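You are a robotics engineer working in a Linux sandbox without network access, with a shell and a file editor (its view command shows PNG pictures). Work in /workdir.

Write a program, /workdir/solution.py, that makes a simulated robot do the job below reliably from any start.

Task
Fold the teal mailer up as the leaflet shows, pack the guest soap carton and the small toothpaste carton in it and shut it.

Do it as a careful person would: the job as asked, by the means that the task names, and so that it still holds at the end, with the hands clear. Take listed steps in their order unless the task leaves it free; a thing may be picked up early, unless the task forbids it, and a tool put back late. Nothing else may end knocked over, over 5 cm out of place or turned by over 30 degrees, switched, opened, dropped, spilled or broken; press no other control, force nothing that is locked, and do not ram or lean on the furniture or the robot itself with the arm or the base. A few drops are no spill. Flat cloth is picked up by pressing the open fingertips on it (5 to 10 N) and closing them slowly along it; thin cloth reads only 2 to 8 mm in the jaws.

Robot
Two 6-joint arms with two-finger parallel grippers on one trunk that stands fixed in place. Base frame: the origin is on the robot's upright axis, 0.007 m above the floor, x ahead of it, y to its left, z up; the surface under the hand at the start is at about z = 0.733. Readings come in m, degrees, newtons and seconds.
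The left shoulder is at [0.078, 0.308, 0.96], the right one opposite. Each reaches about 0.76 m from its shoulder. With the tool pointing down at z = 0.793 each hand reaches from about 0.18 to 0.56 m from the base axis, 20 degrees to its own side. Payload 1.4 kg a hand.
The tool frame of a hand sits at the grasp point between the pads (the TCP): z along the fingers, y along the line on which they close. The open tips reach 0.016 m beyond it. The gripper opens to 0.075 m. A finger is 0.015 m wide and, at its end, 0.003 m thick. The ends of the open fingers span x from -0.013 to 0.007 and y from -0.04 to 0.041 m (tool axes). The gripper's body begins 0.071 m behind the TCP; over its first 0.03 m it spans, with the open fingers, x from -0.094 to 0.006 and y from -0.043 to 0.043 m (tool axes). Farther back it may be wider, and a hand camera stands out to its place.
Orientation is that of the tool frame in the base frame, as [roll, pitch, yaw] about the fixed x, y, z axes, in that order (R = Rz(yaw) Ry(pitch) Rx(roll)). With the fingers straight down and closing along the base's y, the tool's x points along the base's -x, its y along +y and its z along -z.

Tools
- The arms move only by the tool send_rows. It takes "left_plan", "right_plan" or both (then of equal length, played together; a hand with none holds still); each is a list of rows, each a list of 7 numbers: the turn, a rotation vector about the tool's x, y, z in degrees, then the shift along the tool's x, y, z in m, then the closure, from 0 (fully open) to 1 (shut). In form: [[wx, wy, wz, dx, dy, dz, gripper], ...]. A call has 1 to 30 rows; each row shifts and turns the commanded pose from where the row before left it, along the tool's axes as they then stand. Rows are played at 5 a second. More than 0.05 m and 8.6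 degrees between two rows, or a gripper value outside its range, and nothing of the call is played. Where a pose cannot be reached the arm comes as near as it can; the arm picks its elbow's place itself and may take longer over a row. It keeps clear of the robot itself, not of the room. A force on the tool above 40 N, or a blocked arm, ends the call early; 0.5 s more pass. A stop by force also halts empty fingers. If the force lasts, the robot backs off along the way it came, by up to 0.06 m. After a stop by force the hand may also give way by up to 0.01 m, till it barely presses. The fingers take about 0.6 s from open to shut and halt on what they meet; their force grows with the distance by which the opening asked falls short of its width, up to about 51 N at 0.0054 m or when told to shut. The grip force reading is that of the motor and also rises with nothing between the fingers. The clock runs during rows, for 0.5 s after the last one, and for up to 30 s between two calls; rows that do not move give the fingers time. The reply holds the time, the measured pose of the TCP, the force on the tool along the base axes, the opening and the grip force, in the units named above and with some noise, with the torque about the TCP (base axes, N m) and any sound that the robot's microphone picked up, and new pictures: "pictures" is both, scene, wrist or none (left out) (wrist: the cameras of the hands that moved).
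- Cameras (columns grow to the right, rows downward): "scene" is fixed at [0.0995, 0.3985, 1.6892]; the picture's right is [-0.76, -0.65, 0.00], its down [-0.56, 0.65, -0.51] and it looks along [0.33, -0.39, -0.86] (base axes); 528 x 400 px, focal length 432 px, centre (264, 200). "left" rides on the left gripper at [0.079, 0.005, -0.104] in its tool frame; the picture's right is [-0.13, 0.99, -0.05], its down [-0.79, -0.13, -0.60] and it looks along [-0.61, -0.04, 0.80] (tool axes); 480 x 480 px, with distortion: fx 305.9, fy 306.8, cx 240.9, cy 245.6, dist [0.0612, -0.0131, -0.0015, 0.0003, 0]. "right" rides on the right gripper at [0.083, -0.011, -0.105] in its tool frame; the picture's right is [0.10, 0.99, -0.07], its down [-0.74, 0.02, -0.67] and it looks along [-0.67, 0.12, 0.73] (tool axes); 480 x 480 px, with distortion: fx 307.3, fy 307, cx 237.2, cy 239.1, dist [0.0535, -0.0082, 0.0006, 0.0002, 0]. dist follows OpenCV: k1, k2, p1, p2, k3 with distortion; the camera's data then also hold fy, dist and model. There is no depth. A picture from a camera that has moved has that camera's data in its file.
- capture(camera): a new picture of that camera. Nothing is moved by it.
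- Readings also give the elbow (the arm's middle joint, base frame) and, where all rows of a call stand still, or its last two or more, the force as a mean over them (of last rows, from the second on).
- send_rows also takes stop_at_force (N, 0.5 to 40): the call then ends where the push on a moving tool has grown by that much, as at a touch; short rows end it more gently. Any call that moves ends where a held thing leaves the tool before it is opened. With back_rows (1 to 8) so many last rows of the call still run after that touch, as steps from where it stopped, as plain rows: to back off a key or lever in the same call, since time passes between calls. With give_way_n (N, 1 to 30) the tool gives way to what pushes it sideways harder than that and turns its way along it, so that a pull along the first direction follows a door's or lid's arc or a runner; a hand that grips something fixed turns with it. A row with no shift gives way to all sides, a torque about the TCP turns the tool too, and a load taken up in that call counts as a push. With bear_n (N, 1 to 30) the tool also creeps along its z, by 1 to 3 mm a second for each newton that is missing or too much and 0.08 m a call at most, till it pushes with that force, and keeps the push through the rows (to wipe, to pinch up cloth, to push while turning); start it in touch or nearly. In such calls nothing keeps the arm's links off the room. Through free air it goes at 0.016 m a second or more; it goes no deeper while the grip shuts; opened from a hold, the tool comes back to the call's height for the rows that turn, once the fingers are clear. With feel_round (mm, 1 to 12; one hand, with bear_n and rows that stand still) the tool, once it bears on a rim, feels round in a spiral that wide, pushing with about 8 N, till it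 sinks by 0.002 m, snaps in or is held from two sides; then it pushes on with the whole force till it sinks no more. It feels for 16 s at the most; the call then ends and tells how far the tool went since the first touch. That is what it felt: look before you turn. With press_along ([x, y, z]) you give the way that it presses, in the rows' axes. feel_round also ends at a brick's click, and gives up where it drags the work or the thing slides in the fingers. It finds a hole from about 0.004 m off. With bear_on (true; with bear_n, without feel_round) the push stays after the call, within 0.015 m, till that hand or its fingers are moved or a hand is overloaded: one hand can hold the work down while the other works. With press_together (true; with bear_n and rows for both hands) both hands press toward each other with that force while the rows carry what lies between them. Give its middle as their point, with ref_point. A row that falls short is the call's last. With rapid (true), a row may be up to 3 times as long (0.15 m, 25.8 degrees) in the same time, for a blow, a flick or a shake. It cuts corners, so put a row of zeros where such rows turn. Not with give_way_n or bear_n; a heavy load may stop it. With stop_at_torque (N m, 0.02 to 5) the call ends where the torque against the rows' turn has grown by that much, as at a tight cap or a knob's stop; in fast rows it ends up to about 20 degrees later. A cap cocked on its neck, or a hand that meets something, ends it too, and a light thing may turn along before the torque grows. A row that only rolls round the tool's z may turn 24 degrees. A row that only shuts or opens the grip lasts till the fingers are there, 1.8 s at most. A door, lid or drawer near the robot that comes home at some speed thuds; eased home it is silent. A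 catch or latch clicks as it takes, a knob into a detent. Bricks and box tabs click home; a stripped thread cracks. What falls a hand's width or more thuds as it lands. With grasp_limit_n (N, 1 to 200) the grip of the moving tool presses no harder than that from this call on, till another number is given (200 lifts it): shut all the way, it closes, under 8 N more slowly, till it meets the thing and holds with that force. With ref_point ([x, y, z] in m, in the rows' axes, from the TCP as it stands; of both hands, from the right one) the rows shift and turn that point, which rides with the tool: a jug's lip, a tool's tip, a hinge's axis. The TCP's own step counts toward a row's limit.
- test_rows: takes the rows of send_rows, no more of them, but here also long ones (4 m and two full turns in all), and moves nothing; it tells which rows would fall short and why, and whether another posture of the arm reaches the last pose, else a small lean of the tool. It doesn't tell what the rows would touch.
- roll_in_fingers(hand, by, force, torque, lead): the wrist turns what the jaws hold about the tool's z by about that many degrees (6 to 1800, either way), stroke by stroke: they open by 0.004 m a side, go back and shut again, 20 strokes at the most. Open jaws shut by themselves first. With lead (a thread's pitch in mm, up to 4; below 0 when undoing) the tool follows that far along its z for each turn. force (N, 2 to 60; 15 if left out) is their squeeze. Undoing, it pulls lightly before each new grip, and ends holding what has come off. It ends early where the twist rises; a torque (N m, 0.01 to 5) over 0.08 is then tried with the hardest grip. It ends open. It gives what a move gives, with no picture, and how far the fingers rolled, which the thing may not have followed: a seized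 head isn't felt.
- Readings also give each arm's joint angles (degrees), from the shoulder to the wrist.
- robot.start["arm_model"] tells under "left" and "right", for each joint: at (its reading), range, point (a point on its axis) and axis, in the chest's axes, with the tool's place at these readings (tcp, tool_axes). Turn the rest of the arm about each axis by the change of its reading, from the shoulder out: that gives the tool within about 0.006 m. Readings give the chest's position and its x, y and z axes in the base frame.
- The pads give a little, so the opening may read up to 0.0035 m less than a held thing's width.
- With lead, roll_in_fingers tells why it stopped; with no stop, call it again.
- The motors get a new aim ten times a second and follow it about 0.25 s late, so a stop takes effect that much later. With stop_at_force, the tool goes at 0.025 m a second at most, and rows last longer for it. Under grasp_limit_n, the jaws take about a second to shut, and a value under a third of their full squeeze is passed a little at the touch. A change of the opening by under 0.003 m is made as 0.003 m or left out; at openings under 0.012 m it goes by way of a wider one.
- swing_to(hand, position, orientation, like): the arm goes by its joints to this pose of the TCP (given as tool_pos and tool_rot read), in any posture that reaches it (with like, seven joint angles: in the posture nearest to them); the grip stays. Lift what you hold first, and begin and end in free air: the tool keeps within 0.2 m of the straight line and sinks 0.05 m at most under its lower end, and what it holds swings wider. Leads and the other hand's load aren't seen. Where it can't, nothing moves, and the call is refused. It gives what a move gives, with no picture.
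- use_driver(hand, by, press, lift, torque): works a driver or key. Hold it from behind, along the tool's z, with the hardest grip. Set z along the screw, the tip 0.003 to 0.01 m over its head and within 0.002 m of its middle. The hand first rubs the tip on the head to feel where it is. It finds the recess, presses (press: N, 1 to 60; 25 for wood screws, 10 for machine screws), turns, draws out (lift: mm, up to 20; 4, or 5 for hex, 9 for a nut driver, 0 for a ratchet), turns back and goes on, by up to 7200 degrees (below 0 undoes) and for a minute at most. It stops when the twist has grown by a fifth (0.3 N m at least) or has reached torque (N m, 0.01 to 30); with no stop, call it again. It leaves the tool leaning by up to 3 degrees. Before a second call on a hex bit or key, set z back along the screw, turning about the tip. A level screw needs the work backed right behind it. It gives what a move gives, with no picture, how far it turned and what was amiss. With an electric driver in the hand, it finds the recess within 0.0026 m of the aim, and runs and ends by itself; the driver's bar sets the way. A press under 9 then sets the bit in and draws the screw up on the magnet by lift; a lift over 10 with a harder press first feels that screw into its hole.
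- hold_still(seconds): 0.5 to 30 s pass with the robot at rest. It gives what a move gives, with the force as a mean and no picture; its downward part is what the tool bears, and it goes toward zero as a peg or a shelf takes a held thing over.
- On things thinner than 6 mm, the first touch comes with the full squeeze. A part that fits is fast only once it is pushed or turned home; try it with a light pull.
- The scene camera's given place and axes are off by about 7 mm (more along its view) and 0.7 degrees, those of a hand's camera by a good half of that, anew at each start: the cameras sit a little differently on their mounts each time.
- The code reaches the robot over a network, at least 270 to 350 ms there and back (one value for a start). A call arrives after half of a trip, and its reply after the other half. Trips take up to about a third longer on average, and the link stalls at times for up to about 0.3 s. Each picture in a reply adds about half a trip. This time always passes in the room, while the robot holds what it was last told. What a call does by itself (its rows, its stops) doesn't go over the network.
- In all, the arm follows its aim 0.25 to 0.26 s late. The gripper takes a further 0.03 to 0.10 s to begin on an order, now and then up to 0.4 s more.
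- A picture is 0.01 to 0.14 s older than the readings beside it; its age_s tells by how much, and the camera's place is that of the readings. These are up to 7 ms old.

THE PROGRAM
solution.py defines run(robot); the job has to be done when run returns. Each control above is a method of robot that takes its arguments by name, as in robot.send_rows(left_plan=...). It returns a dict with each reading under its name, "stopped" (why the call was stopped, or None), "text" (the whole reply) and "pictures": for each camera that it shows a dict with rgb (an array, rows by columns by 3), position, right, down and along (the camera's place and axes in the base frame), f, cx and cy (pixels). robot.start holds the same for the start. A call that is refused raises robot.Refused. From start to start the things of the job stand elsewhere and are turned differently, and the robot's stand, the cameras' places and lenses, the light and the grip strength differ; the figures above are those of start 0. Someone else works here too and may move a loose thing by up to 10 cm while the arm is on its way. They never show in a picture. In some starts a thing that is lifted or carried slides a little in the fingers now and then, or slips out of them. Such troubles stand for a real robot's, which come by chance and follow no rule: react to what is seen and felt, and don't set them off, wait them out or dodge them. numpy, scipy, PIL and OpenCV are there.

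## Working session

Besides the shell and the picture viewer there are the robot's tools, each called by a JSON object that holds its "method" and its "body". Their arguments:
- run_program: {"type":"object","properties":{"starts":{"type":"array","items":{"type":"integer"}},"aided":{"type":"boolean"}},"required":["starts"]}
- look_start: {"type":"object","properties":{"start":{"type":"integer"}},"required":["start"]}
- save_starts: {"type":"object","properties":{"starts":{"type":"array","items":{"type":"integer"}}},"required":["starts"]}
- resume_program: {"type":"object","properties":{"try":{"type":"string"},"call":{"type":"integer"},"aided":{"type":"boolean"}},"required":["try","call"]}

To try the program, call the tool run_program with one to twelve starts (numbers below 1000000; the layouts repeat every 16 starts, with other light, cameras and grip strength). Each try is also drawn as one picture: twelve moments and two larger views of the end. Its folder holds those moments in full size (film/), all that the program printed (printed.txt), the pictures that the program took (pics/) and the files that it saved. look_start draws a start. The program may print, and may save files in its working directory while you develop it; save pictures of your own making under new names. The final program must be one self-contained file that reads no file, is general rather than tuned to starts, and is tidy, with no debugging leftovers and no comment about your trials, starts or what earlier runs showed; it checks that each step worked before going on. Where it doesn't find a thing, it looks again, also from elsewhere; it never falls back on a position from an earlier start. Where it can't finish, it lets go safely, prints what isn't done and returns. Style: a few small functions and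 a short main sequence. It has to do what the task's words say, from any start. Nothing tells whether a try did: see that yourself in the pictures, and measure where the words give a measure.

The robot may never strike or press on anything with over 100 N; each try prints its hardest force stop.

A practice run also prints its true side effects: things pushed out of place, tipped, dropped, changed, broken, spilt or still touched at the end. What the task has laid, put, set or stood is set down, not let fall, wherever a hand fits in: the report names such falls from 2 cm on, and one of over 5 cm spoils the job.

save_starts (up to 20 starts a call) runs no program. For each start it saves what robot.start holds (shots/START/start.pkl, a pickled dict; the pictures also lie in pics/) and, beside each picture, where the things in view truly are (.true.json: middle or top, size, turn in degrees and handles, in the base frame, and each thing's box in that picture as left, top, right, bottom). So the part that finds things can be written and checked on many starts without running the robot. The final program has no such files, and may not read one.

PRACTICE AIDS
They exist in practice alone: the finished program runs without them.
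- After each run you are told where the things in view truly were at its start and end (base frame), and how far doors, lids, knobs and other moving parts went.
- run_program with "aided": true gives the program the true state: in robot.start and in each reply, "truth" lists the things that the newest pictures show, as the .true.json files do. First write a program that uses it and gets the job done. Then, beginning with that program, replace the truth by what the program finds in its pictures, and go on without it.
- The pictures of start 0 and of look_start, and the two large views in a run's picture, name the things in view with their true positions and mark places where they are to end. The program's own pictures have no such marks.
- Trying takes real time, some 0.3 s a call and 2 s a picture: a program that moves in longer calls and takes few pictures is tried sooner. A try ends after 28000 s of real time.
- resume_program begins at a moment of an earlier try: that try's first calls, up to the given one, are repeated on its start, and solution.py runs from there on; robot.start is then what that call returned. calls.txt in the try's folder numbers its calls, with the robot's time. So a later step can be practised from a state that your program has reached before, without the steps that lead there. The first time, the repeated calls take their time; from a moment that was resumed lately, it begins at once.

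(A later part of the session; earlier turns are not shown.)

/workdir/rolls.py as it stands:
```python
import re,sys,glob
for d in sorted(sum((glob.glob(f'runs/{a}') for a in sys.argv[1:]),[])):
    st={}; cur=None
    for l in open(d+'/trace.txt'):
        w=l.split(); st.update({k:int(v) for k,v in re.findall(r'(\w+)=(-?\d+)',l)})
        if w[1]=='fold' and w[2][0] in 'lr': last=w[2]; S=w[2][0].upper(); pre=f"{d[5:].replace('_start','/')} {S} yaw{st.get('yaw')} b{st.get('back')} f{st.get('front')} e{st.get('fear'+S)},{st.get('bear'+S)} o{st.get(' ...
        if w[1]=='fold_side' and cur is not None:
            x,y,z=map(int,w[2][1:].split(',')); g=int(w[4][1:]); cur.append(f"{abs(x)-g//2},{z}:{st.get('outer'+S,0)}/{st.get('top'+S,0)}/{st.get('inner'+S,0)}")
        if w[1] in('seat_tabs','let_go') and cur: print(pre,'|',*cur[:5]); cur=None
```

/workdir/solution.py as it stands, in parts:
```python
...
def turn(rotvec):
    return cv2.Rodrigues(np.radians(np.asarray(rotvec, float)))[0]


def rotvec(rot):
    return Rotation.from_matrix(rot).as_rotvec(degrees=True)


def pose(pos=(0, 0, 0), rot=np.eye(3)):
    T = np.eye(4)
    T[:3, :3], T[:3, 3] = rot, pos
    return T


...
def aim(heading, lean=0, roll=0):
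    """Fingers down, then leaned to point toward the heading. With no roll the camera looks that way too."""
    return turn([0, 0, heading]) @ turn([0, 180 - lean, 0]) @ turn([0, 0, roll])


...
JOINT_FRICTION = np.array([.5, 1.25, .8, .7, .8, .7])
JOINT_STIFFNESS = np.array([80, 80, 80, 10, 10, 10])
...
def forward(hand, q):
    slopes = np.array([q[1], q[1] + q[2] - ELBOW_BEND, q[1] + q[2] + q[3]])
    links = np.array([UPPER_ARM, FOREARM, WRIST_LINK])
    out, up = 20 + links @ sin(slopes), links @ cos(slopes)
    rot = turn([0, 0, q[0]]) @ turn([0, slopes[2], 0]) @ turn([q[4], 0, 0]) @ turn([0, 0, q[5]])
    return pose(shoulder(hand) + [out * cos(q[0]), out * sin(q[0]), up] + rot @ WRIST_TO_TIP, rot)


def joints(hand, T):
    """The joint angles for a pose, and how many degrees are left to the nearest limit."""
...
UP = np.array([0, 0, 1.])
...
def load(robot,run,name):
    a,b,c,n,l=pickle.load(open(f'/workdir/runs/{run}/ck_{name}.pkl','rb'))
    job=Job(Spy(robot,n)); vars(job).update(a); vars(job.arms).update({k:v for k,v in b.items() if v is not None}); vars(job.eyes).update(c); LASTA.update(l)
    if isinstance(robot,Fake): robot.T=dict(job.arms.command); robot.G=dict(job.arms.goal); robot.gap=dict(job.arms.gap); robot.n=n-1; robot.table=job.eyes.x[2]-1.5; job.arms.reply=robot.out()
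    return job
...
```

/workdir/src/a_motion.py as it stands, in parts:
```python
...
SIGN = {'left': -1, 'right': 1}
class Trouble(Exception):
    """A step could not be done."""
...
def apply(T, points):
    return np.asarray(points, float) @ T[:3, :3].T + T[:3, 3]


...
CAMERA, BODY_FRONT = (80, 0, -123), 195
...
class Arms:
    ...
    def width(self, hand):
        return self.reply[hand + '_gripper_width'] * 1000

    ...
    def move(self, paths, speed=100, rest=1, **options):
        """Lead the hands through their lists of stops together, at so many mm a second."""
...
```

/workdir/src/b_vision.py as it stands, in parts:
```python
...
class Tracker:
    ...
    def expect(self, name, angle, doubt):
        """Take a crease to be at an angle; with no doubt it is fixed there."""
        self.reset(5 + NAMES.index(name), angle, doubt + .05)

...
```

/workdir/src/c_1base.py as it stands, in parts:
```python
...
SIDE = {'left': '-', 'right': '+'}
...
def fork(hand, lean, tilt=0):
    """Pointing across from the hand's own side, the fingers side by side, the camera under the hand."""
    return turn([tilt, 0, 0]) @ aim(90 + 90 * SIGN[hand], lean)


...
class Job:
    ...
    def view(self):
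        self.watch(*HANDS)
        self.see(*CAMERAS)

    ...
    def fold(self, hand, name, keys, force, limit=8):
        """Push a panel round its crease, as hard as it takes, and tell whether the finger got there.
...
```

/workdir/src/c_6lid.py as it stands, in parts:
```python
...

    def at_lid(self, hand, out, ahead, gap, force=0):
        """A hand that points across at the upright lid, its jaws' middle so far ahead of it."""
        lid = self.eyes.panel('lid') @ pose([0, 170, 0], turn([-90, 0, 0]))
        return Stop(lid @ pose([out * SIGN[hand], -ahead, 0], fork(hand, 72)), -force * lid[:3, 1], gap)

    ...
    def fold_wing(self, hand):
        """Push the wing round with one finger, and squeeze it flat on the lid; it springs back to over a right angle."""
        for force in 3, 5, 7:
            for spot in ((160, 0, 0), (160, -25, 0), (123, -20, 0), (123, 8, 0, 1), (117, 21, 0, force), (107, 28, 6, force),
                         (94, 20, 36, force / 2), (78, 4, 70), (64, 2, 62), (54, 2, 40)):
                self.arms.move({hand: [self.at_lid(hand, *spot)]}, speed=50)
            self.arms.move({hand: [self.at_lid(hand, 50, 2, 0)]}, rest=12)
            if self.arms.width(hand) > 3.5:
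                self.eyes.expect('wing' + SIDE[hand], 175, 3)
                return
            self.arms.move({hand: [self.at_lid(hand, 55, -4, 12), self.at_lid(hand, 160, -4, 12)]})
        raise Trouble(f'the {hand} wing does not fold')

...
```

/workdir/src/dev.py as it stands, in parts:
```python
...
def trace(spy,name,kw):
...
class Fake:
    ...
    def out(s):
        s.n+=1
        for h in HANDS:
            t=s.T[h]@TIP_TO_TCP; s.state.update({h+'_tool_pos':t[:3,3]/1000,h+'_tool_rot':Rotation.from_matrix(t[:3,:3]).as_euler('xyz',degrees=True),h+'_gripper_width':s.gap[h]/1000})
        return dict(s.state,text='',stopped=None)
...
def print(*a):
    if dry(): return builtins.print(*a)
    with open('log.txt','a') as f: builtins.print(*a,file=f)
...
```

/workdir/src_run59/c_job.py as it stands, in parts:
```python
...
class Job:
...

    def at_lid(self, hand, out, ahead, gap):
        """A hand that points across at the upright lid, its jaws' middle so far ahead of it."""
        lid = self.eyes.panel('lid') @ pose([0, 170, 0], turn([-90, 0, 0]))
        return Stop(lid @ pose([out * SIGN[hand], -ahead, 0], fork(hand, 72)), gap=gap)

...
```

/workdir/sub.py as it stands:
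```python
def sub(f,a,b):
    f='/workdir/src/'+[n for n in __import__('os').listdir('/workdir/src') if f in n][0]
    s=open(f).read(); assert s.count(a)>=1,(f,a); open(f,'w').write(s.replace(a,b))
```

```bash
cd /workdir
for s in 32 35 42 45 46 36; do echo "== $s"; grep -A3 -B1 "require flap" runs/083_start$s/log.txt | cut -c1-200 | head -5; done; ./trc 083_start35 8 60 | cut -c1-170 | sed -n '8,60p'
```

```text
== 32
[437] look s32/34 l122/149 r154/184 [428  -9 -88] err[-3 -9 -1] lid=28/28 flap=69/70 innerR=99/96 wingR=105/104 topL=81/95 innerL=99/84 wingL=105/21
require flap 69 53/63
require wing+ 105 23/31 wing- 105 20/30
== ck 9 call 437
   [442] TEXT ['stopped in row 5 (right hand): the held thing left the tool; the commanded pose is now the measured one']
== 35
[429] look s77/113 l105/132 r173/192 [427  -1 -84] err[-2  7 -3] lid=32/30 flap=70/72 wingR=107/104 topL=81/95 innerL=99/85 wingL=104/24
require flap 70 76/88
require wing+ 107 27/32 wing- 104 16/31
== ck 9 call 429
   [435] TEXT ['stopped in row 6 (right hand): the held thing left the tool; the commanded pose is now the measured one']
== 42
[396] look s33/37 l110/126 r182/203 [417  -7 -87] err[-1 -1 -1] lid=30/29 flap=70/70 topR=81/84 innerR=99/95 wingR=104/104 topL=81/95 innerL=99/84 wingL=104/22
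require flap 70 20/24
require wing+ 104 31/31 wing- 104 22/31
== ck 9 call 396
   [400] TEXT ['stopped in row 4 (right hand): the held thing left the tool; the commanded pose is now the measured one']
== 45
[427] look s132/145 l110/130 r171/197 [418 -14 -87] err[ 9 -2 -1] back=93/91 lid=26/28 flap=74/71 innerR=99/96 wingR=100/104 topL=81/95 innerL=99/84 wingL=105/19
require flap 74 77/83
require wing+ 100 31/31 wing- 105 18/30
== ck 9 call 427
proud [np.float64(-32.5), np.float64(-10.0)] 87.5
== 46
[428] look s9/16 l101/109 r168/193 [431 -11 -86] err[-1 -5 -2] back=93/91 lid=27/29 flap=71/70 wingR=102/104 topL=81/95 innerL=99/84 wingL=104/22
require flap 71 8/13
require wing+ 102 31/31 wing- 104 17/20
== ck 9 call 428
   [437] TEXT ['stopped in row 4 (right hand): the held thing left the tool; the commanded pose is now the measured one']
== 36
[411] look s52/71 l149/159 r127/135 [420   0 -92] err[6 0 0] back=91/91 lid=25/25 flap=70/68 innerR=99/96 wingR=103/103 wingL=103/103
require flap 70 35/40
require wing+ 103 30/31 wing- 103 31/31
== ck 9 call 411
   [419] TEXT ['stopped in row 4 (right hand): the held thing left the tool; the commanded pose is now the measured one']
392 break_flap r108,47,189 F0,-1,0 w30 flap=37
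393 fold_flap r7,76,214 F2,-1,2 w63
394 fold_flap r7,46,149 F0,1,-2 w42 flap=133
395 fold_flap r153,55,211 F0,-1,1 w62 flap=73
396 fold_wing r163,59,108 F-1,0,0 w0
397 fold_wing r159,85,111 F0,1,-1 w0
398 fold_wing r122,77,104 F1,0,1 w0
399 fold_wing r123,48,104 F0,0,0 w0 px=400 sx=450 wingR=7
400 fold_wing r119,33,105 F-1,-2,0 w0 X=415 px=394 sx=444 syaw=-87 wingR=15 yaw=-87
401 fold_wing r112,24,105 F-2,-1,-1 w6 X=413 px=392 pyaw=92 sx=442 sy=-11 wingR=35
402 fold_wing r99,39,106 F-1,-2,0 w36 Y=-13 wingR=55
403 fold_wing r87,60,109 F-3,0,-1 w70 wingR=83
404 fold_wing r73,57,100 F-2,0,1 w62 X=418 Y=-9 px=397 py=-10 pyaw=94 pz=755 sx=447 sy=-7 syaw=-85 wingR=110 yaw=-85
405 fold_wing r58,52,99 F-1,1,1 w40 X=419 lid=0 ptilt=2 px=399 stilt=2 sx=449 wingR=138
406 fold_wing r56,52,99 F-1,0,1 w5 X=423 Y=-7 lid=-2 ptilt=0 px=403 pz=753 stilt=0 sx=453 sy=-5 wingR=172
407 fold_lid l-163,62,115 F1,0,0 w40 X=428 Y=0 px=407 py=-1 pyaw=92 sx=457 sy=1 syaw=-88 yaw=-88
408 fold_wing l-162,59,115 F1,0,-1 w0
409 fold_wing l-162,82,113 F1,0,0 w0
410 fold_wing l-126,76,109 F0,0,0 w0
411 fold_wing l-127,53,110 F0,-2,0 w0 X=424 px=404 sx=454 wingL=20
412 fold_wing l-118,31,109 F-1,-3,1 w0 X=422 px=401 pyaw=94 sx=452 syaw=-86 wingL=53 yaw=-86
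413 fold_wing l-107,13,106 F0,-1,1 w6 wingL=79
414 fold_wing l-98,29,109 F2,0,0 w36 X=425 px=404 sx=454 wingL=69
415 fold_wing l-76,52,114 F-1,0,0 w71 pyaw=92 wingL=38
416 fold_wing l-62,52,114 F-1,0,1 w63 syaw=-88 yaw=-88
417 fold_wing l-53,53,115 F-1,0,0 w41 wingL=41
418 fold_wing l-56,57,114 F3,1,-2 w34 X=430 lid=1 px=409 sx=459 syaw=-86 wingL=32 yaw=-86
419 break_lid l-55,40,113 F5,2,-2 w34 r55,42,98 F-1,0,2 w5 X=425 Y=-4 back=91 lid=12 px=404 py=-6 pyaw=94 sx=455 sy=-2 wingL=30
420 break_lid l-55,29,108 F6,3,-2 w34 r57,34,95 F-1,0,1 w5 Y=-6 innerL=87 lid=27 py=-8 sy=-4 topL=92
421 break_lid l-58,29,113 F11,5,-5 w35 r58,25,94 F-3,2,0 w5 Z=744 innerL=83 lid=36 ptilt=3 stilt=3 sy=-6 sz=756 tilt=3 topL=97 wingL=21
422 break_lid l-60,22,108 F12,6,-6 w34 r58,27,95 F-3,0,-3 w6 X=433 Y=-14 Z=750 lid=58 ptilt=5 px=411 py=-15 pyaw=96 pz=760 stilt=5 sx=462 sy=-10 syaw=
423 break_lid l-55,32,111 F5,2,-4 w34 r63,31,93 F-5,0,-3 w5 Z=744 lid=46 ptilt=2 pz=755 stilt=2 sy=-12 sz=755 tilt=2 topL=95 wingL=8
424 break_lid l-57,42,112 F5,1,-3 w34 r60,37,94 F-2,-2,-1 w5 X=429 Y=-9 Z=741 innerL=85 lid=32 ptilt=0 px=407 py=-11 pyaw=94 pz=753 stilt=0 sx=458 sy=
425 break_lid l-122,21,101 F2,1,-1 w60 r121,26,98 F0,-1,0 w59 lid=30 wingL=24 wingR=104
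426 watch l-198,-42,122 F-1,-1,2 w60 r178,-80,118 F1,-2,4 w59
430 tuck l-83,-33,67 F-1,1,-4 w0 r3,-8,166 F2,0,2 w74 X=437 Y=-16 px=414 py=-15 pyaw=90 sx=465 sy=-16 syaw=-90 yaw=-91
431 tuck l-85,-33,64 F-2,0,-14 w0 r4,-9,166 F1,0,2 w74
432 tuck r5,-13,140 F1,0,1 w74 flap=75
433 tuck r7,3,132 F1,1,-1 w72 flap=92 lid=31
434 tuck r6,2,119 F0,1,-2 w62 flap=111 wingL=22
435 tuck r5,-7,109 F0,1,-2 w54 back=90 flap=113 lid=45 wingL=5
436 tuck l-88,-31,63 F1,0,-14 w0 r5,-6,108 F0,1,-2 w54 back=88 lid=47
437 tuck r4,-10,98 F-1,2,-3 w54 flap=115 lid=54 wingL=-6
438 tuck r4,-14,92 F-1,2,-5 w52 lid=59 wingL=-14
439 tuck r5,-14,86 F-1,0,-5 w50 lid=66 wingL=-21
440 tuck r4,-16,85 F0,-2,-4 w62 flap=101 wingL=-23
441 tuck l-190,-60,120 F0,-1,2 w60 back=90 lid=71 pyaw=88 syaw=-92 wingL=-13 yaw=-92
442 tuck r4,-25,74 F1,-2,-2 w65 flap=98 lid=80 sy=-18 wingL=-20
443 tuck r7,-41,126 F0,0,0 w71 flap=100 lid=77 wingL=-18
444 press_lid r3,-38,101 F-1,1,0 w0
445 press_lid r6,-37,64 F-1,0,-9 w0 flap=90 lid=89 wingL=-26
446 press_lid r6,-37,64 F-1,0,-9 w0
447 press_lid r4,-35,107 F-1,0,0 w0 flap=92 lid=88
```

```bash
cd /workdir && cat st.py; cat > t48.py <<'E'
import sys,re,glob
for d in sorted(glob.glob('runs/079_*')+glob.glob('runs/08[13]_*')):
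    S={};out={'r':[],'l':[]}
    for l in open(d+'/trace.txt'):
        for k,v in re.findall(r'(\w+)=(-?\d+)',l): S[k]=int(v)
        w=l.split()
        if len(w)>2 and w[1]=='fold_wing':
            h=w[2][0]; x,y,z=map(int,w[2][1:].split(',')); g=int(w[4][1:])
            out[h].append(f"{abs(x)},{56-y+g//2},{z}:{S.get('wing'+h.upper(),0)}")
    for h in 'rl':
        if out[h]: print(d[5:],h,' '.join(out[h][3:9]))
E
python3 t48.py | sort -k2,2 -s
```

```text
import re,sys,glob
def states(d):
    st={}
    for l in open(d+'/trace.txt'):
        w=l.split(); st.update({k:int(v) for k,v in re.findall(r'(\w+)=(-?\d+)',l)}); yield int(w[0]),w[1],w[2:],dict(st)
def dirs(*a): return sorted(sum((glob.glob(f'runs/{x}') for x in a),[]))
079_start16 l 120,7,111:2 109,26,112:2 93,38,113:2 76,36,114:2 62,32,113:2 52,22,113:2
079_start17 l 127,0,106:21 116,18,108:51 96,35,110:86 81,38,111:106 65,34,112:126 56,23,112:142
079_start21 l 121,6,110:13 117,16,111:29 98,31,108:69 80,40,106:102 64,37,107:124 55,26,106:144
079_start23 l 125,4,106:14 119,16,106:33 101,34,103:75 83,42,103:105 67,40,103:124 57,28,103:143
079_start24 l 126,2,109:15 120,16,109:37 101,34,110:78 83,40,108:106 67,36,110:125 57,26,108:142
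079_start25 l 122,5,111:12 118,18,111:30 98,33,111:72 81,41,110:100 63,37,111:122 55,25,111:142
079_start27 l 122,3,110:18 119,14,111:32 99,34,109:83 81,40,109:111 66,37,106:128 57,24,107:146
079_start28 l 123,4,110:16 120,13,111:25 103,28,111:71 82,40,108:114 66,37,110:134 57,23,111:152
079_start31 l 121,2,110:19 118,13,111:31 98,33,110:80 79,39,111:111 62,36,111:130 53,24,110:148
081_start28 l 124,7,110:19 122,20,110:33 110,41,107:72 97,44,108:91 80,41,110:115 65,39,109:132
083_start32 l 123,5,111:18 117,22,112:42 107,42,107:70 95,39,112:40 75,37,116:35 60,29,116:35
083_start35 l 127,3,110:20 118,25,109:53 107,46,106:79 98,45,109:69 76,39,114:38 62,35,114:38
083_start36 l 125,4,113:18 121,19,113:36 109,40,109:72 97,41,111:90 80,39,112:115 64,32,113:136
083_start38 l 123,8,112:19 117,24,112:41 106,44,107:72 94,45,111:89 78,40,110:110 61,37,113:130
083_start42 l 125,9,111:20 119,24,111:42 107,48,106:75 98,44,108:48 77,43,112:37 62,37,112:37
083_start44 l 123,4,111:16 118,20,111:36 108,37,109:66 94,43,109:88 80,38,109:109 64,34,110:129
083_start45 l 125,6,108:17 119,22,109:39 109,43,103:69 96,42,106:39 78,39,109:33 63,34,110:33
083_start46 l 123,10,107:17 117,30,104:45 106,48,99:71 96,46,104:42 76,44,109:34 61,38,109:34
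079_start16 r 119,5,106:7 116,16,107:17 105,20,108:24 95,17,108:29 82,11,107:29 70,4,106:32
079_start17 r 120,4,109:9 117,14,110:19 101,27,110:51 83,32,112:91 66,33,110:116 55,24,112:137
079_start21 r 119,6,110:12 116,16,112:21 101,31,111:66 81,42,108:108 64,38,108:131 56,26,107:147
079_start23 r 121,6,110:10 116,19,112:18 104,29,114:45 84,38,111:98 66,37,108:123 57,26,107:142
079_start24 r 119,7,110:9 117,19,111:18 103,28,112:45 86,37,109:92 68,37,107:121 57,27,106:143
079_start25 r 119,5,108:12 116,16,110:21 102,30,109:64 81,41,107:108 65,40,105:129 56,26,105:150
079_start27 r 123,4,109:8 120,14,110:17 103,26,110:52 84,35,109:96 67,34,108:121 58,23,109:143
079_start28 r 122,7,109:10 117,16,110:20 101,30,111:57 82,38,109:94 66,38,107:116 56,28,108:135
079_start31 r 121,3,111:10 118,13,112:19 102,27,112:62 83,34,111:101 65,35,111:124 56,24,111:145
081_start28 r 122,9,107:12 119,24,108:26 109,39,106:56 96,43,107:77 82,38,109:98 66,37,105:117
083_start32 r 120,8,109:10 119,20,111:14 112,33,111:40 98,35,112:71 82,37,111:104 65,34,110:130
083_start35 r 123,8,104:7 119,23,105:15 112,35,105:35 99,35,106:55 87,31,109:83 73,30,100:110
083_start36 r 122,7,110:10 120,20,112:18 111,34,112:47 97,38,111:72 84,35,111:93 67,34,109:116
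083_start38 r 122,9,109:10 118,23,110:17 110,37,109:46 95,40,111:75 83,38,108:100 65,37,106:126
083_start42 r 122,10,109:10 120,23,110:19 110,37,110:48 98,39,111:71 84,35,111:97 67,36,107:122
083_start44 r 123,9,111:13 121,23,113:24 111,38,113:54 98,42,111:78 84,39,112:101 68,37,109:122
083_start45 r 121,8,110:13 118,22,112:19 111,34,112:46 97,40,112:76 83,38,111:104 66,37,107:127
083_start46 r 122,13,108:12 119,27,108:22 109,40,106:52 98,45,106:74 83,42,110:103 66,41,108:128
```

```bash
cd /workdir
python3 - <<'E'
from sub import sub
s=open('src/c_6lid.py').read()
old=s[s.index("        for force in 3, 5, 7:"):s.index("        raise Trouble(f'the {hand} wing does not fold')")]
sub('6lid',old,'''        arms, s, name, rot = self.arms, SIGN[hand], 'wing' + SIDE[hand], fork(hand, 72)
        for force in 2, 3, 4:
            arms.move({hand: [self.at_lid(hand, out, ahead, 0) for out, ahead in ((160, 0), (160, -25), (123, -20))]}, speed=50)
            self.fold(hand, name, [(0, [123 * s, 170, -3], rot), (75, [115 * s, 170, -3], rot)], force)
            for spot in (90, 18, 36), (78, 4, 66), (64, 2, 62), (54, 2, 40):
                arms.move({hand: [self.at_lid(hand, *spot)]}, speed=50)
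            arms.move({hand: [self.at_lid(hand, 50, 2, 0)]}, rest=12)
            if 3.5 < arms.width(hand) < 11:
                self.eyes.expect(name, 175, 3)
                return
            arms.move({hand: [self.at_lid(hand, 55, 2, 60), self.at_lid(hand, 160, 2, 60)]})
''')
sub('6lid',"def at_lid(self, hand, out, ahead, gap, force=0):","def at_lid(self, hand, out, ahead, gap):")
sub('6lid',"fork(hand, 72)), -force * lid[:3, 1], gap)","fork(hand, 72)), gap=gap)")
E
cat runs/083_start34/log.txt | cut -c1-250; tail -8 runs/083_start34/trace.txt | cut -c1-200; tail -8 runs/083_start34/calls.txt | cut -c1-200
```

```text
SEARCH [ 480. -220. -130.]
[11] look s197/206 l124/147 r170/187 [ 474 -230 -137] err[ 4 -5 -6] 
[15] look s186/193 l40/67 r92/99 [ 474 -230 -137] err[ 4 -5 -7] 
[19] look s204/217 l115/148 r96/115 [ 474 -229 -137] err[ 4 -4 -5] 
[22] look s204/219 l113/148 r101/114 [ 473 -228 -137] err[ 3 -4 -4] 
== ck 1 call 22
[41] soap 1.11[ 2 -6]-1 0.54[ 5 -6]-1 0.20x 0.24x 0.15x 0.30x -0.00x 0.33x 0.20x 0.32x 0.93[-10  -2]-1 0.10x
[41] tooth 0.40x 0.23x 0.43x 0.62[-4 16]0 0.31x 0.67[ 1 -9]0 0.02x 0.77[  1 -16]0 0.48x 0.70[ -4 -14]0 0.34x 0.23[ 1 38]-85
[44] soap 0.89[  8 -16]8
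[46] soap 0.98[12 -8]-2
   [50] TEXT ['stops so far: 1, the hardest at 40 N', 'stopped in row 3 (left hand): the force on the tool passed its limit at 40 N (the readings are from after the stop); the commanded pose is now the measured one'] left_tool_pos=[0.6013, 0.0771, 0.
EXC Trouble('a move ended early: stopped in row 3 (left hand): the force on the tool passed its limit at 40 N (the readings are from after the stop); the commanded pose is now the measured one') [('steps', 1639), ('make_room', 892), ('set_down', 864)
39 stand_back l-556,307,181 F0,0,2 w0 r17,-219,181 F0,0,1 w0
42 pick l-166,223,75 F-0,0,0 w75 sx=576 sy=57
43 pick l-166,222,75 F-0,0,0 w75 sx=605 sy=73
45 pick l-154,319,76 F1,-0,-1 w75
47 pick l-120,301,16 F2,1,-2 w75
48 pick l-118,301,15 F1,1,-1 w54
49 set_down l-113,305,35 F3,1,-5 w54 sx=614 sy=71 sz=776
50 set_down l-122,303,24 F30,19,-76 w54 sx=603 sy=76 syaw=100 sz=766
46 106.3 s capture
47 110.4 s send_rows
48 114.2 s send_rows
49 115.6 s send_rows
50 116.9 s send_rows
51 117.2 s capture
52 117.7 s capture
53 118.2 s capture
```

```bash
cd /workdir && ./lg 083_start37 4 40 | cut -c1-220;  ./trc 083_start37 5 45 | cut -c1-170
```

```text
== ck 4 call 164
[166] look l93/106 [423  -2 -90] err[-7  8  0] 
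[169] look r223/234 [424  -1 -90] err[-5  8 -1] 
[190] choose 4 l[-1348  -486   116   253] r[-3336 -2998 -2294 -1424]
[192] look l55/63 r165/181 [424  -1 -90] err[-5  8 -1] front=91/91 back=65/66 bearR=88/89
[208] choose 4 l[-616 -616 -614 -406] r[-1068    -1     0     0]
[210] look l56/63 r166/192 [423  -1 -90] err[-7  8 -1] fearR=89/93
[215] look r104/148 [422  -1 -90] err[-8  8 -1] front=91/87 fearR=96/93
[218] look l103/123 [418  -1 -90] err[-6  8 -1] 
[240] choose 4 l[-3885 -3455 -2864 -1902] r[-1373  -711  -156   251]
[242] look l132/141 r66/87 [418  -3 -90] err[-7  7 -1] fearR=93/93 bearL=86/88
[258] choose 4 l[-1102    57     0     0] r[-226 -226 -226 -225]
[260] look l145/195 r68/89 [417  -3 -90] err[-8  6 -1] fearL=92/93
== ck 5 call 260
[264] look l90/105 r71/89 [420  -3 -91] err[-5  7  0] bearL=89/88
[271] look r126/143 [418  -2 -91] err[-8  7  0] front=91/87 back=82/81
EXC Trouble('the tabs of the right wall do not go into their slots') [('steps', 1639), ('fold_sides', 1222), ('fold_side', 1213), ('_dev_tabs', 1635), ('seat_tabs', 1203)]
261 hold_side l-91,-5,97 F0,-1,2 w51
262 hold_side l-91,-6,97 F0,-1,2 w51
265 hold_side l-93,32,35 F0,0,0 w2 back=56 bearL=90 lid=11
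266 hold_side l-90,16,22 F0,0,-10 w2 back=81
267 let_go r44,-55,17 F0,0,0 w36 front=87
268 let_go r57,-53,94 F0,0,-1 w36
269 raise_side r202,-5,108 F-1,0,0 w0
270 raise_side r258,-6,48 F-1,0,-1 w0
272 raise_side l-95,18,26 F1,3,-5 w2 Z=763 back=83 outerL=7 tilt=7
273 raise_side r213,-8,2 F-1,1,-1 w0 py=-387
274 raise_side l-89,15,22 F1,2,-11 w2 r206,-8,18 F0,0,0 w0 Z=752 innerR=5 outerL=1 outerR=10 tilt=2 topR=5 yaw=-92
275 fold r195,-7,49 F0,1,1 w0 f0.7 innerR=8 outerR=21 topR=9
276 fold r176,-6,77 F0,1,2 w0 f0.9 outerR=36
277 fold r150,-5,99 F0,1,1 w0 f0.9 outerR=55 topR=8
278 fold r118,-3,111 F-1,1,0 w0 f0.8 outerR=72
279 fold r84,-3,115 F0,0,0 w0 f0.8 innerR=6 outerR=90
280 fold_side r69,1,109 F-1,1,-1 w0 bearR=91 innerR=13 topR=21
281 fold_side r67,4,92 F1,0,0 w36 topR=46
282 fold_side r74,6,79 F2,0,1 w68 bearR=89 outerR=89 topR=66
283 fold_side r75,4,61 F1,0,0 w68 X=423 outerR=87 topR=88
284 fold_side r74,4,47 F0,0,-1 w62 Z=750 innerR=31 outerR=88 topR=88
285 fold_side r69,7,33 F1,0,-1 w51 innerR=46
286 fold_side r76,9,23 F0,-1,0 w39 bearR=92 innerR=62 outerR=90 topR=86
287 fold_side r81,9,19 F1,-2,2 w28 innerR=74
288 seat_tabs r89,9,19 F0,-1,1 w8 bearR=90 fearR=90 innerR=111 topR=69
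289 seat_tabs r89,8,17 F0,-1,-1 w9 innerR=103 topR=77
290 seat_tabs r89,8,11 F1,-3,-2 w9 innerR=101 topR=79
291 seat_tabs r89,5,5 F1,-4,-3 w9 tilt=0
292 seat_tabs r89,4,3 F1,-4,-7 w9
293 seat_tabs r91,2,1 F1,-4,-10 w9 Z=749
294 seat_tabs r91,0,14 F0,0,1 w18 topR=77
295 seat_tabs r91,1,13 F0,0,2 w8 innerR=104
296 seat_tabs r91,1,11 F0,0,-1 w10
297 seat_tabs r90,1,5 F1,-2,-1 w10
298 seat_tabs r90,0,4 F1,-2,-6 w9
299 seat_tabs r91,-2,3 F1,-2,-9 w9
300 seat_tabs r91,-3,2 F1,-2,-13 w9
301 seat_tabs r90,0,13 F0,-1,2 w19 topR=75
302 seat_tabs r91,0,11 F0,-1,3 w8 innerR=106
303 seat_tabs r91,1,10 F0,0,-1 w9
304 seat_tabs r90,0,6 F1,-2,-2 w9
305 seat_tabs r90,-1,4 F1,-2,-4 w9
306 seat_tabs r91,-3,3 F1,-2,-9 w9
307 seat_tabs r91,-4,2 F1,-3,-12 w9
308 seat_tabs r90,1,13 F0,-1,2 w19 topR=73
```

```bash
cd /workdir && grep TEXT runs/083_start34/log.txt | cut -c200-700; python3 - <<'E'
import pickle,sys
sys.path.insert(0,'.')
from solution import *
x,mount,hand,rep,last=pickle.load(open('runs/083_start34/map0046.pkl','rb'))
builtins.print({k:v for k,v in rep.items() if k.startswith('left')}); builtins.print(x[28:34],x[40:46])
import glob
fs=sorted(glob.glob('runs/083_start34/pics/*.png'))[-3:]
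ims=[cv2.imread(f) for f in fs]; builtins.print(fs)
cv2.imwrite('v/a.png',np.hstack([cv2.resize(i,(int(i.shape[1]*480/i.shape[0]),480)) for i in ims[:2]]))
E
```

```text
he measured one'] left_tool_pos=[0.6013, 0.0771, 0.7779] left_tool_rot=[171.5, 28.5, 92.9] left_force=[-7.3, 2.5, -0.8] left_gripper_width=0.0542 left_finger_force=6.6 left_joint angles=[19.7, 71.7, 0.0, 38.8, 49.3, 67.8, -61.2] left_elbow=[0.315, 0.2091, 1.043]
{'left_tool_pos': [0.5929, 0.1131, 0.8293], 'left_tool_rot': [-177.2, 38.5, 107.6], 'left_force': [-8.2, 0.6, -0.6], 'left_mean force': [-7.32, 1.43, -0.16], 'left_ft_torque': [0.05, -0.04, -0.05], 'left_gripper_width': 0.0749, 'left_finger_force': 0.1, 'left_joint angles': [12.9, 64.0, 0.0, 44.0, 52.8, 55.9, -54.6], 'left_elbow': [0.311, 0.243, 1.076], "left joints allow a turn about the tool's z of": [60.0, -30.0]}
[-0.1 -0.6  0.4 -2.4 -0.  -0. ] [-0.   0.   0.   0.  -0.1  0.2]
['runs/083_start34/pics/062_scene.png', 'runs/083_start34/pics/063_left.png', 'runs/083_start34/pics/064_right.png']
```

View /workdir/v/a.png

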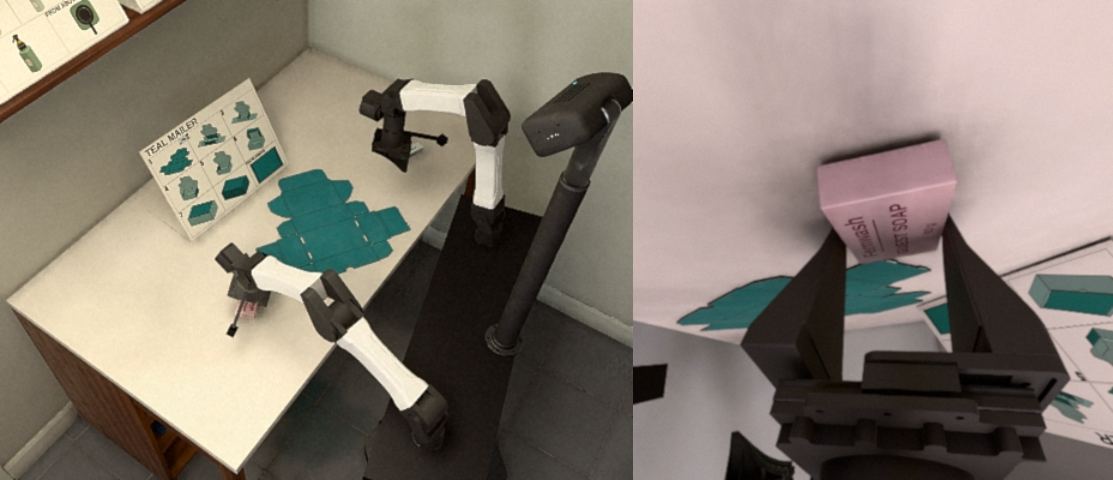

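```bash
cd /workdir && python3 - <<'E'
import pickle,sys
sys.path.insert(0,'.')
from solution import *
P=builtins.print
def fric(hand,q,signs):
    J=np.array([np.r_[(forward(hand,q+d)-forward(hand,q-d))[:3,3]/1000,np.radians(rotvec(forward(hand,q+d)[:3,:3]@forward(hand,q-d)[:3,:3].T))] for d in np.eye(6)])/np.radians(2)
    return np.linalg.norm(np.linalg.solve(J,np.radians(JOINT_FRICTION)*JOINT_STIFFNESS*signs)[:3])
spot=pose([617,65,745],turn([0,0,94]))
for heading,lean,tilt in product((0,180),(0,15,30,40),(0,10,-10,20,-20)):
    g=spot@pose(7*UP,turn([tilt,0,0])@aim(heading,lean)); q,r=joints('left',g)
    if r>2: P(heading,lean,tilt,q,round(r),round(fric('left',q,[1,-1,1,1,1,1])))
E
grep -l "force on the tool passed" runs/0[6-8]*/log.txt
```

```text
180 15 -20 [-25.6  70.4  45.4  39.6   3.6  62.3] 21 27
180 30 -10 [-19.5  75.8  34.   48.6  23.5  64.6] 10 42
180 30 -20 [-20.8  62.9  63.   23.7  19.2  65.3] 39 18
180 40 -10 [-16.5  70.6  47.6  37.   33.7  65.5] 24 26
180 40 -20 [-17.6  61.5  69.2  15.6  30.1  66.4] 45 16
runs/083_start34/log.txt
```

```bash
cd /workdir && python3 - <<'E'
from sub import sub
sub('2cartons',"""            room = min(joints(hand, T)[1] for T in (grip, watch))
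            if room > 2 and apply(watch, CAMERA)[0] > BODY_FRONT:
                grips.append((lean + 2 * abs(tilt) + abs(joints(hand, grip)[0][5]) / 8, grip, watch))""",
"""            (_, _, elbow, _, _, roll), room = joints(hand, grip)
            if min(room, joints(hand, watch)[1]) > 2 and apply(watch, CAMERA)[0] > BODY_FRONT:
                grips.append((lean + 2 * abs(tilt) + abs(roll) / 8 + 4 * max(45 - elbow, 0), grip, watch))""")
sub('2cartons','''"""The most upright grip across a carton that the arm reaches, and a pose near it that has the carton in view."""''',
'''"""The most upright grip across a carton that keeps the elbow bent, and a pose near it that has the carton in view."""''')
E
for d in runs/083_start{32,35,36,37,38,42,44,45,46}; do echo $d; grep -E "hold_side l" $d/trace.txt | tail -2 | cut -c1-130; grep -E "seat_tabs r" $d/trace.txt | head -4 | cut -c1-130; done; grep -n "lid=" runs/083_start37/trace.txt | cut -c1-200; python3 rolls.py '083_*' | cut -c1-200
```

```text
runs/083_start32
270 hold_side l-91,30,37 F-0,0,-0 w2 back=64 bearL=90
271 hold_side l-90,16,23 F-0,0,-10 w2 back=87
293 seat_tabs r85,10,25 F1,-0,-1 w9 innerR=107 outerR=90 topR=73
294 seat_tabs r84,9,18 F1,-0,-2 w10 innerR=99 topR=81
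runs/083_start35
257 hold_side l-92,29,35 F0,0,1 w2 back=65 bearL=90
258 hold_side l-90,14,21 F0,0,-10 w2 back=87
280 seat_tabs r87,8,22 F0,-1,-0 w9 innerR=107 outerR=90 topR=73
281 seat_tabs r87,8,15 F0,-1,-2 w10 innerR=100 topR=81
runs/083_start36
253 hold_side l-92,34,39 F0,-0,0 w2 back=61 bearL=90
254 hold_side l-91,17,24 F-0,-0,-10 w2 back=88
276 seat_tabs r85,9,23 F1,-1,1 w9 innerR=106 topR=74
277 seat_tabs r84,8,16 F1,-1,-1 w10 innerR=99 topR=81
runs/083_start37
265 hold_side l-93,32,35 F0,0,0 w2 back=56 bearL=90 lid=11
266 hold_side l-90,16,22 F0,0,-10 w2 back=81
288 seat_tabs r89,9,19 F0,-1,1 w8 bearR=90 fearR=90 innerR=111 topR=69
289 seat_tabs r89,8,17 F0,-1,-1 w9 innerR=103 topR=77
290 seat_tabs r89,8,11 F1,-3,-2 w9 innerR=101 topR=79
291 seat_tabs r89,5,5 F1,-4,-3 w9 tilt=0
runs/083_start38
261 hold_side l-92,31,34 F0,0,0 w2 back=63 bearL=90
262 hold_side l-89,17,21 F-0,0,-10 w2 back=87
284 seat_tabs r86,8,23 F-0,1,-3 w8 Y=4 innerR=108 outerR=90 topR=72
285 seat_tabs r86,8,19 F-0,1,-5 w10 innerR=100 topR=80
runs/083_start42
240 hold_side l-92,30,36 F-0,-0,1 w2 back=64 bearL=90
241 hold_side l-90,15,22 F-0,-0,-9 w2 back=88
263 seat_tabs r84,9,24 F1,-1,1 w9 fearR=90 innerR=105 topR=75 yaw=-94
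264 seat_tabs r85,10,18 F1,-1,-1 w10 innerR=99 topR=81
runs/083_start44
263 hold_side l-92,34,36 F0,0,-2 w2 back=62 bearL=91
264 hold_side l-89,18,24 F1,1,-12 w2 back=87
286 seat_tabs r85,11,24 F1,-1,1 w9 X=422 innerR=110 outerR=90 topR=70
287 seat_tabs r85,11,20 F1,-2,-1 w10 innerR=100 topR=81
runs/083_start45
243 hold_side l-91,33,35 F-0,0,1 w2 Y=-2 back=61 bearL=91
244 hold_side l-89,19,21 F-0,-1,-8 w2 back=87
266 seat_tabs r86,8,22 F1,-1,1 w9 innerR=106 outerR=90 topR=74 yaw=-92
267 seat_tabs r86,8,19 F1,-1,-2 w10 innerR=100 topR=80
runs/083_start46
270 hold_side l-91,30,33 F0,0,-0 w2 back=61 lid=8
271 hold_side l-89,17,20 F0,-0,-10 w2 back=83
293 seat_tabs r86,9,23 F0,0,-2 w8 fearR=90 innerR=107 outerR=90 topR=73
294 seat_tabs r86,9,16 F0,-1,-3 w10 innerR=99 topR=81
72:122 fold_walls l-78,-5,57 F5,2,-2 w0 back=75 lid=22
75:125 fold l-18,-6,43 F2,1,-3 w0 f2.2 back=134 lid=14
76:126 fold l-15,-6,40 F5,2,-6 w0 f2.4 back=137 bearL=-2 bearR=-2 lid=9
77:127 fold l-14,-6,38 F5,2,-6 w0 f3.4 back=139 bearL=-5 bearR=-5 lid=7
78:128 fold l-13,-6,37 F5,2,-7 w0 f4.2 bearL=-7 bearR=-7 lid=6
80:130 fold l-13,-6,36 F5,2,-7 w0 f5.5 bearL=-9 bearR=-9 lid=4
82:132 fold l-12,-6,35 F6,2,-8 w0 f6.7 back=142 bearL=-12 bearR=-12 lid=2
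84:134 fold l-11,-6,35 F6,2,-9 w0 f7.7 bearL=-14 bearR=-14 lid=1
86:136 fold_walls l-134,-0,56 F1,-0,-1 w0 back=86 bearL=-2 bearR=-2 fearL=-19 fearR=-19 lid=12
178:265 hold_side l-93,32,35 F0,0,0 w2 back=56 bearL=90 lid=11
083/32 R yaw-89 b87 f88 e93,90 o90 | 69,109:90/19/13 49,92:90/43/13 39,81:90/60/13 38,64:89/84/13 41,49:87/92/25
083/32 L yaw-92 b87 f88 e92,90 o90 | 68,110:90/19/13 52,93:90/41/13 40,81:90/59/13 38,64:90/79/13 40,49:90/99/13
083/35 R yaw-90 b87 f91 e92,88 o88 | 70,107:90/18/13 50,92:90/44/13 41,80:90/61/13 40,63:90/84/13 42,48:89/98/18
083/35 L yaw-90 b87 f91 e92,90 o90 | 67,109:90/22/13 50,94:90/42/13 40,82:90/59/13 39,65:90/79/13 41,49:90/98/13
083/36 R yaw-89 b88 f88 e94,90 o90 | 70,109:90/17/13 52,94:90/40/13 41,81:90/60/13 40,64:88/85/13 39,50:89/98/15
083/36 L yaw-91 b88 f88 e93,88 o89 | 71,110:90/14/12 52,94:90/38/12 43,82:90/56/12 41,66:90/77/12 43,49:90/99/12
083/37 R yaw-92 b83 f87 e93,89 o90 | 69,109:90/21/13 49,92:90/46/13 40,79:89/66/13 41,61:87/88/13 43,47:88/88/31
083/38 R yaw-90 b87 f88 e92,90 o90 | 67,112:90/19/13 47,95:90/43/13 39,81:90/62/13 38,66:89/81/13 40,49:88/98/17
083/38 L yaw-90 b87 f88 e92,90 o90 | 64,109:90/25/13 48,93:90/45/13 38,80:90/62/12 36,62:90/82/12 41,48:88/94/18
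083/42 R yaw-92 b88 f87 e93,90 o90 | 71,108:90/16/13 50,93:90/41/13 40,81:90/59/13 39,64:89/81/13 41,49:89/98/16
083/42 L yaw-92 b88 f87 e94,86 o90 | 69,108:90/19/13 52,91:90/42/13 41,79:90/61/13 40,63:89/81/13 43,47:89/98/16
083/44 R yaw-92 b88 f85 e93,89 o87 | 74,107:90/15/12 52,92:90/41/12 43,81:90/60/12 42,62:88/88/12 42,50:90/86/32
083/44 L yaw-93 b88 f88 e90,90 o90 | 67,109:90/20/13 48,93:90/43/13 38,80:90/61/13 38,62:89/84/13 41,48:89/99/17
083/45 R yaw-90 b87 f89 e93,89 o89 | 69,109:90/18/13 50,93:90/42/13 41,79:90/61/13 40,63:89/83/13 43,49:88/98/17
083/45 L yaw-92 b87 f89 e93,89 o89 | 71,106:90/16/13 50,91:90/42/13 41,79:90/59/13 39,63:90/79/13 42,47:90/98/13
083/46 R yaw-91 b87 f88 e92,90 o90 | 68,109:90/20/13 49,94:90/42/13 40,80:90/61/13 38,63:90/83/13 41,49:89/98/15
083/46 L yaw-91 b87 f88 e91,90 o90 | 67,108:90/22/13 49,92:90/46/13 39,79:90/64/13 38,62:90/85/13 40,48:90/99/13
```

```bash
cd /workdir && tail -5 runs/083_start37/log.txt | cut -c1-200; cat lg; grep -n "ck 3" -B6 runs/083_start37/log.txt | cut -c1-220;  for d in runs/083_start{32,35,36,37,38,42,44,45,46} runs/079_*; do echo $d $(grep -E "fold_walls l-[5-9][0-9],-?[0-9]+,[56][0-9] " $d/trace.txt | cut -c1-130) $(grep -E "fold_walls l-13[0-9]," $d/trace.txt | grep -oE "(back|lid)=-?[0-9]+"); done; sed -n 60,88p runs/083_start37/trace.txt | cut -c1-170
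```

```text
[260] look l145/195 r68/89 [417  -3 -90] err[-8  6 -1] fearL=92/93
== ck 5 call 260
[264] look l90/105 r71/89 [420  -3 -91] err[-5  7  0] bearL=89/88
[271] look r126/143 [418  -2 -91] err[-8  7  0] front=91/87 back=82/81
EXC Trouble('the tabs of the right wall do not go into their slots') [('steps', 1639), ('fold_sides', 1222), ('fold_side', 1213), ('_dev_tabs', 1635), ('seat_tabs', 1203)]
#!/bin/sh
# lg run ck nlines : log after checkpoint ; tr run ck nlines : trace
sed -n "/== ck $2 /,\$p" runs/$1/log.txt | cut -c1-180 | head -${3:-12}
17-SEARCH [397.2 -41.2  -6.6]
18-[93] look s256/285 l104/120 r104/122 [401 -41  -4] err[-6  1 -1] 
19-[96] look r35/56 s162/177 [402 -41  -4] err[-5  2  0] 
20-[107] choose 1 s[-892] l[-19360] r[-70518]
21-[141] look s146/155 l113/121 r229/242 [405 -21  -5] err[-4  4 -1] front=88/86 back=85/84 lid=8/12 flap=4/1 fearR=-6/-8 bearR=-3/-2 fearL=-8/-8 bearL=-3/-2
22-require front 88 66/67 back 85 36/37
23:== ck 3 call 141
runs/083_start32 129 fold_walls l-75,-2,52 F3,1,-1 w0 back=73 fearL=-21 fearR=-21 back=84 lid=-0
runs/083_start35 113 fold_walls l-75,-5,58 F4,1,-2 w0 back=78 fearL=-25 fearR=-25 back=84 lid=0
runs/083_start36 109 fold_walls l-75,-7,60 F4,1,-2 w0 back=75 fearL=-24 fearR=-24 back=83 lid=-0
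runs/083_start37 122 fold_walls l-78,-5,57 F5,2,-2 w0 back=75 lid=22 back=86 lid=12
runs/083_start38 123 fold_walls l-75,-3,52 F3,1,-1 w0 back=74 fearL=-23 fearR=-23 back=83 lid=-0
runs/083_start42 99 fold_walls l-75,-4,52 F3,1,-1 w0 back=73 fearL=-19 fearR=-19 back=83 lid=-0
runs/083_start44 123 fold_walls l-73,-4,57 F3,1,-1 w0 back=84 back=84 lid=0
runs/083_start45 back=83 lid=-0
runs/083_start46 128 fold_walls l-75,-4,59 F5,1,-3 w0 back=74 fearL=-24 fearR=-24 lid=27 back=86 lid=9
runs/079_start16 131 fold_walls l-75,-5,59 F5,2,-3 w0 back=72 fearL=-26 fearR=-26 back=84 lid=0
runs/079_start17 105 fold_walls l-75,-4,56 F4,1,-2 w0 back=78 back=83 lid=0
runs/079_start20 126 fold_walls l-74,-6,60 F3,1,-2 w0 back=78 lid=17 back=86 lid=8
runs/079_start21 113 fold_walls l-73,-2,59 F4,2,-3 w0 back=80 back=84 lid=0
runs/079_start23 115 fold_walls l-77,-1,57 F5,1,-3 w0 back=72 fearL=-25 fearR=-25 lid=18 back=85 lid=6
runs/079_start24 131 fold_walls l-76,-3,59 F5,2,-4 w0 back=72 fearL=-26 fearR=-26 back=84 lid=0
runs/079_start25 108 fold_walls l-75,-4,51 F3,1,-1 w0 back=72 fearL=-24 fearR=-24 back=84 lid=0
runs/079_start26 140 fold_walls l-74,-2,59 F5,2,-3 w0 back=78 back=85 lid=0
runs/079_start27 back=84 lid=-0
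runs/079_start28 134 fold_walls l-74,-3,57 F3,1,-1 w0 back=80 fearL=-21 fearR=-21 back=84 lid=0
runs/079_start29 102 fold_walls l-77,-5,59 F5,1,-3 w0 back=72 fearL=-21 fearR=-21 lid=22 back=84 lid=8
runs/079_start31 137 fold_walls l-74,-4,58 F3,1,-2 w0 back=76 fearL=-27 fearR=-27 back=84 lid=-0
110 fold_walls l-18,-27,1 F0,1,-17 w0 Y=-42 Z=756 front=11 tilt=7
111 fold r98,-23,22 F-1,-0,3 w0 f2.5 front=18
112 fold r94,-23,29 F-3,-0,3 w0 f3.1 front=25
113 fold r85,-23,34 F-2,-0,4 w0 f3.6 Y=-40 Z=753 front=40 outerL=1 tilt=3
114 fold r77,-23,37 F-3,-0,3 w0 f3.9 Y=-39 Z=751 front=51 outerR=1 tilt=1
115 fold r68,-23,39 F-4,-0,2 w0 f4.2 Z=749 back=23 front=63
116 fold r56,-24,41 F-3,-0,2 w0 f4.6 Y=-37 front=80
117 fold r43,-25,40 F-3,-0,-0 w0 f4.6 front=99
118 fold r32,-25,31 F-4,0,-1 w0 f4.5 front=120
119 fold r25,-26,26 F-4,1,-3 w0 f4.4 front=135 outerL=0
120 fold_walls r25,-26,20 F-4,0,-17 w0 fearL=-12 fearR=-12 front=141
121 fold_walls l-313,-7,90 F1,1,0 w0 fearL=-16 fearR=-16 front=144
122 fold_walls l-78,-5,57 F5,2,-2 w0 back=75 lid=22
123 fold l-47,-5,58 F2,1,-0 w0 f2.5 back=104 fearL=-18 fearR=-18
124 fold l-29,-6,52 F2,1,-2 w0 f2.3 back=121
125 fold l-18,-6,43 F2,1,-3 w0 f2.2 back=134 lid=14
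126 fold l-15,-6,40 F5,2,-6 w0 f2.4 back=137 bearL=-2 bearR=-2 lid=9
127 fold l-14,-6,38 F5,2,-6 w0 f3.4 back=139 bearL=-5 bearR=-5 lid=7
128 fold l-13,-6,37 F5,2,-7 w0 f4.2 bearL=-7 bearR=-7 lid=6
129 fold l-13,-6,37 F5,2,-7 w0 f4.9 back=140
130 fold l-13,-6,36 F5,2,-7 w0 f5.5 bearL=-9 bearR=-9 lid=4
131 fold l-13,-6,36 F6,2,-8 w0 f6.1
132 fold l-12,-6,35 F6,2,-8 w0 f6.7 back=142 bearL=-12 bearR=-12 lid=2
133 fold l-12,-6,35 F6,2,-8 w0 f7.2
134 fold l-11,-6,35 F6,2,-9 w0 f7.7 bearL=-14 bearR=-14 lid=1
135 fold_walls back=143 bearL=-15 bearR=-15
136 fold_walls l-134,-0,56 F1,-0,-1 w0 back=86 bearL=-2 bearR=-2 fearL=-19 fearR=-19 lid=12
137 fold_walls r132,-23,58 F-1,-0,-0 w0 X=409 Y=-26 fearL=-8 fearR=-8 front=86
138 watch l-227,-77,121 F1,1,-1 w60 r153,-48,121 F0,-0,1 w60
```

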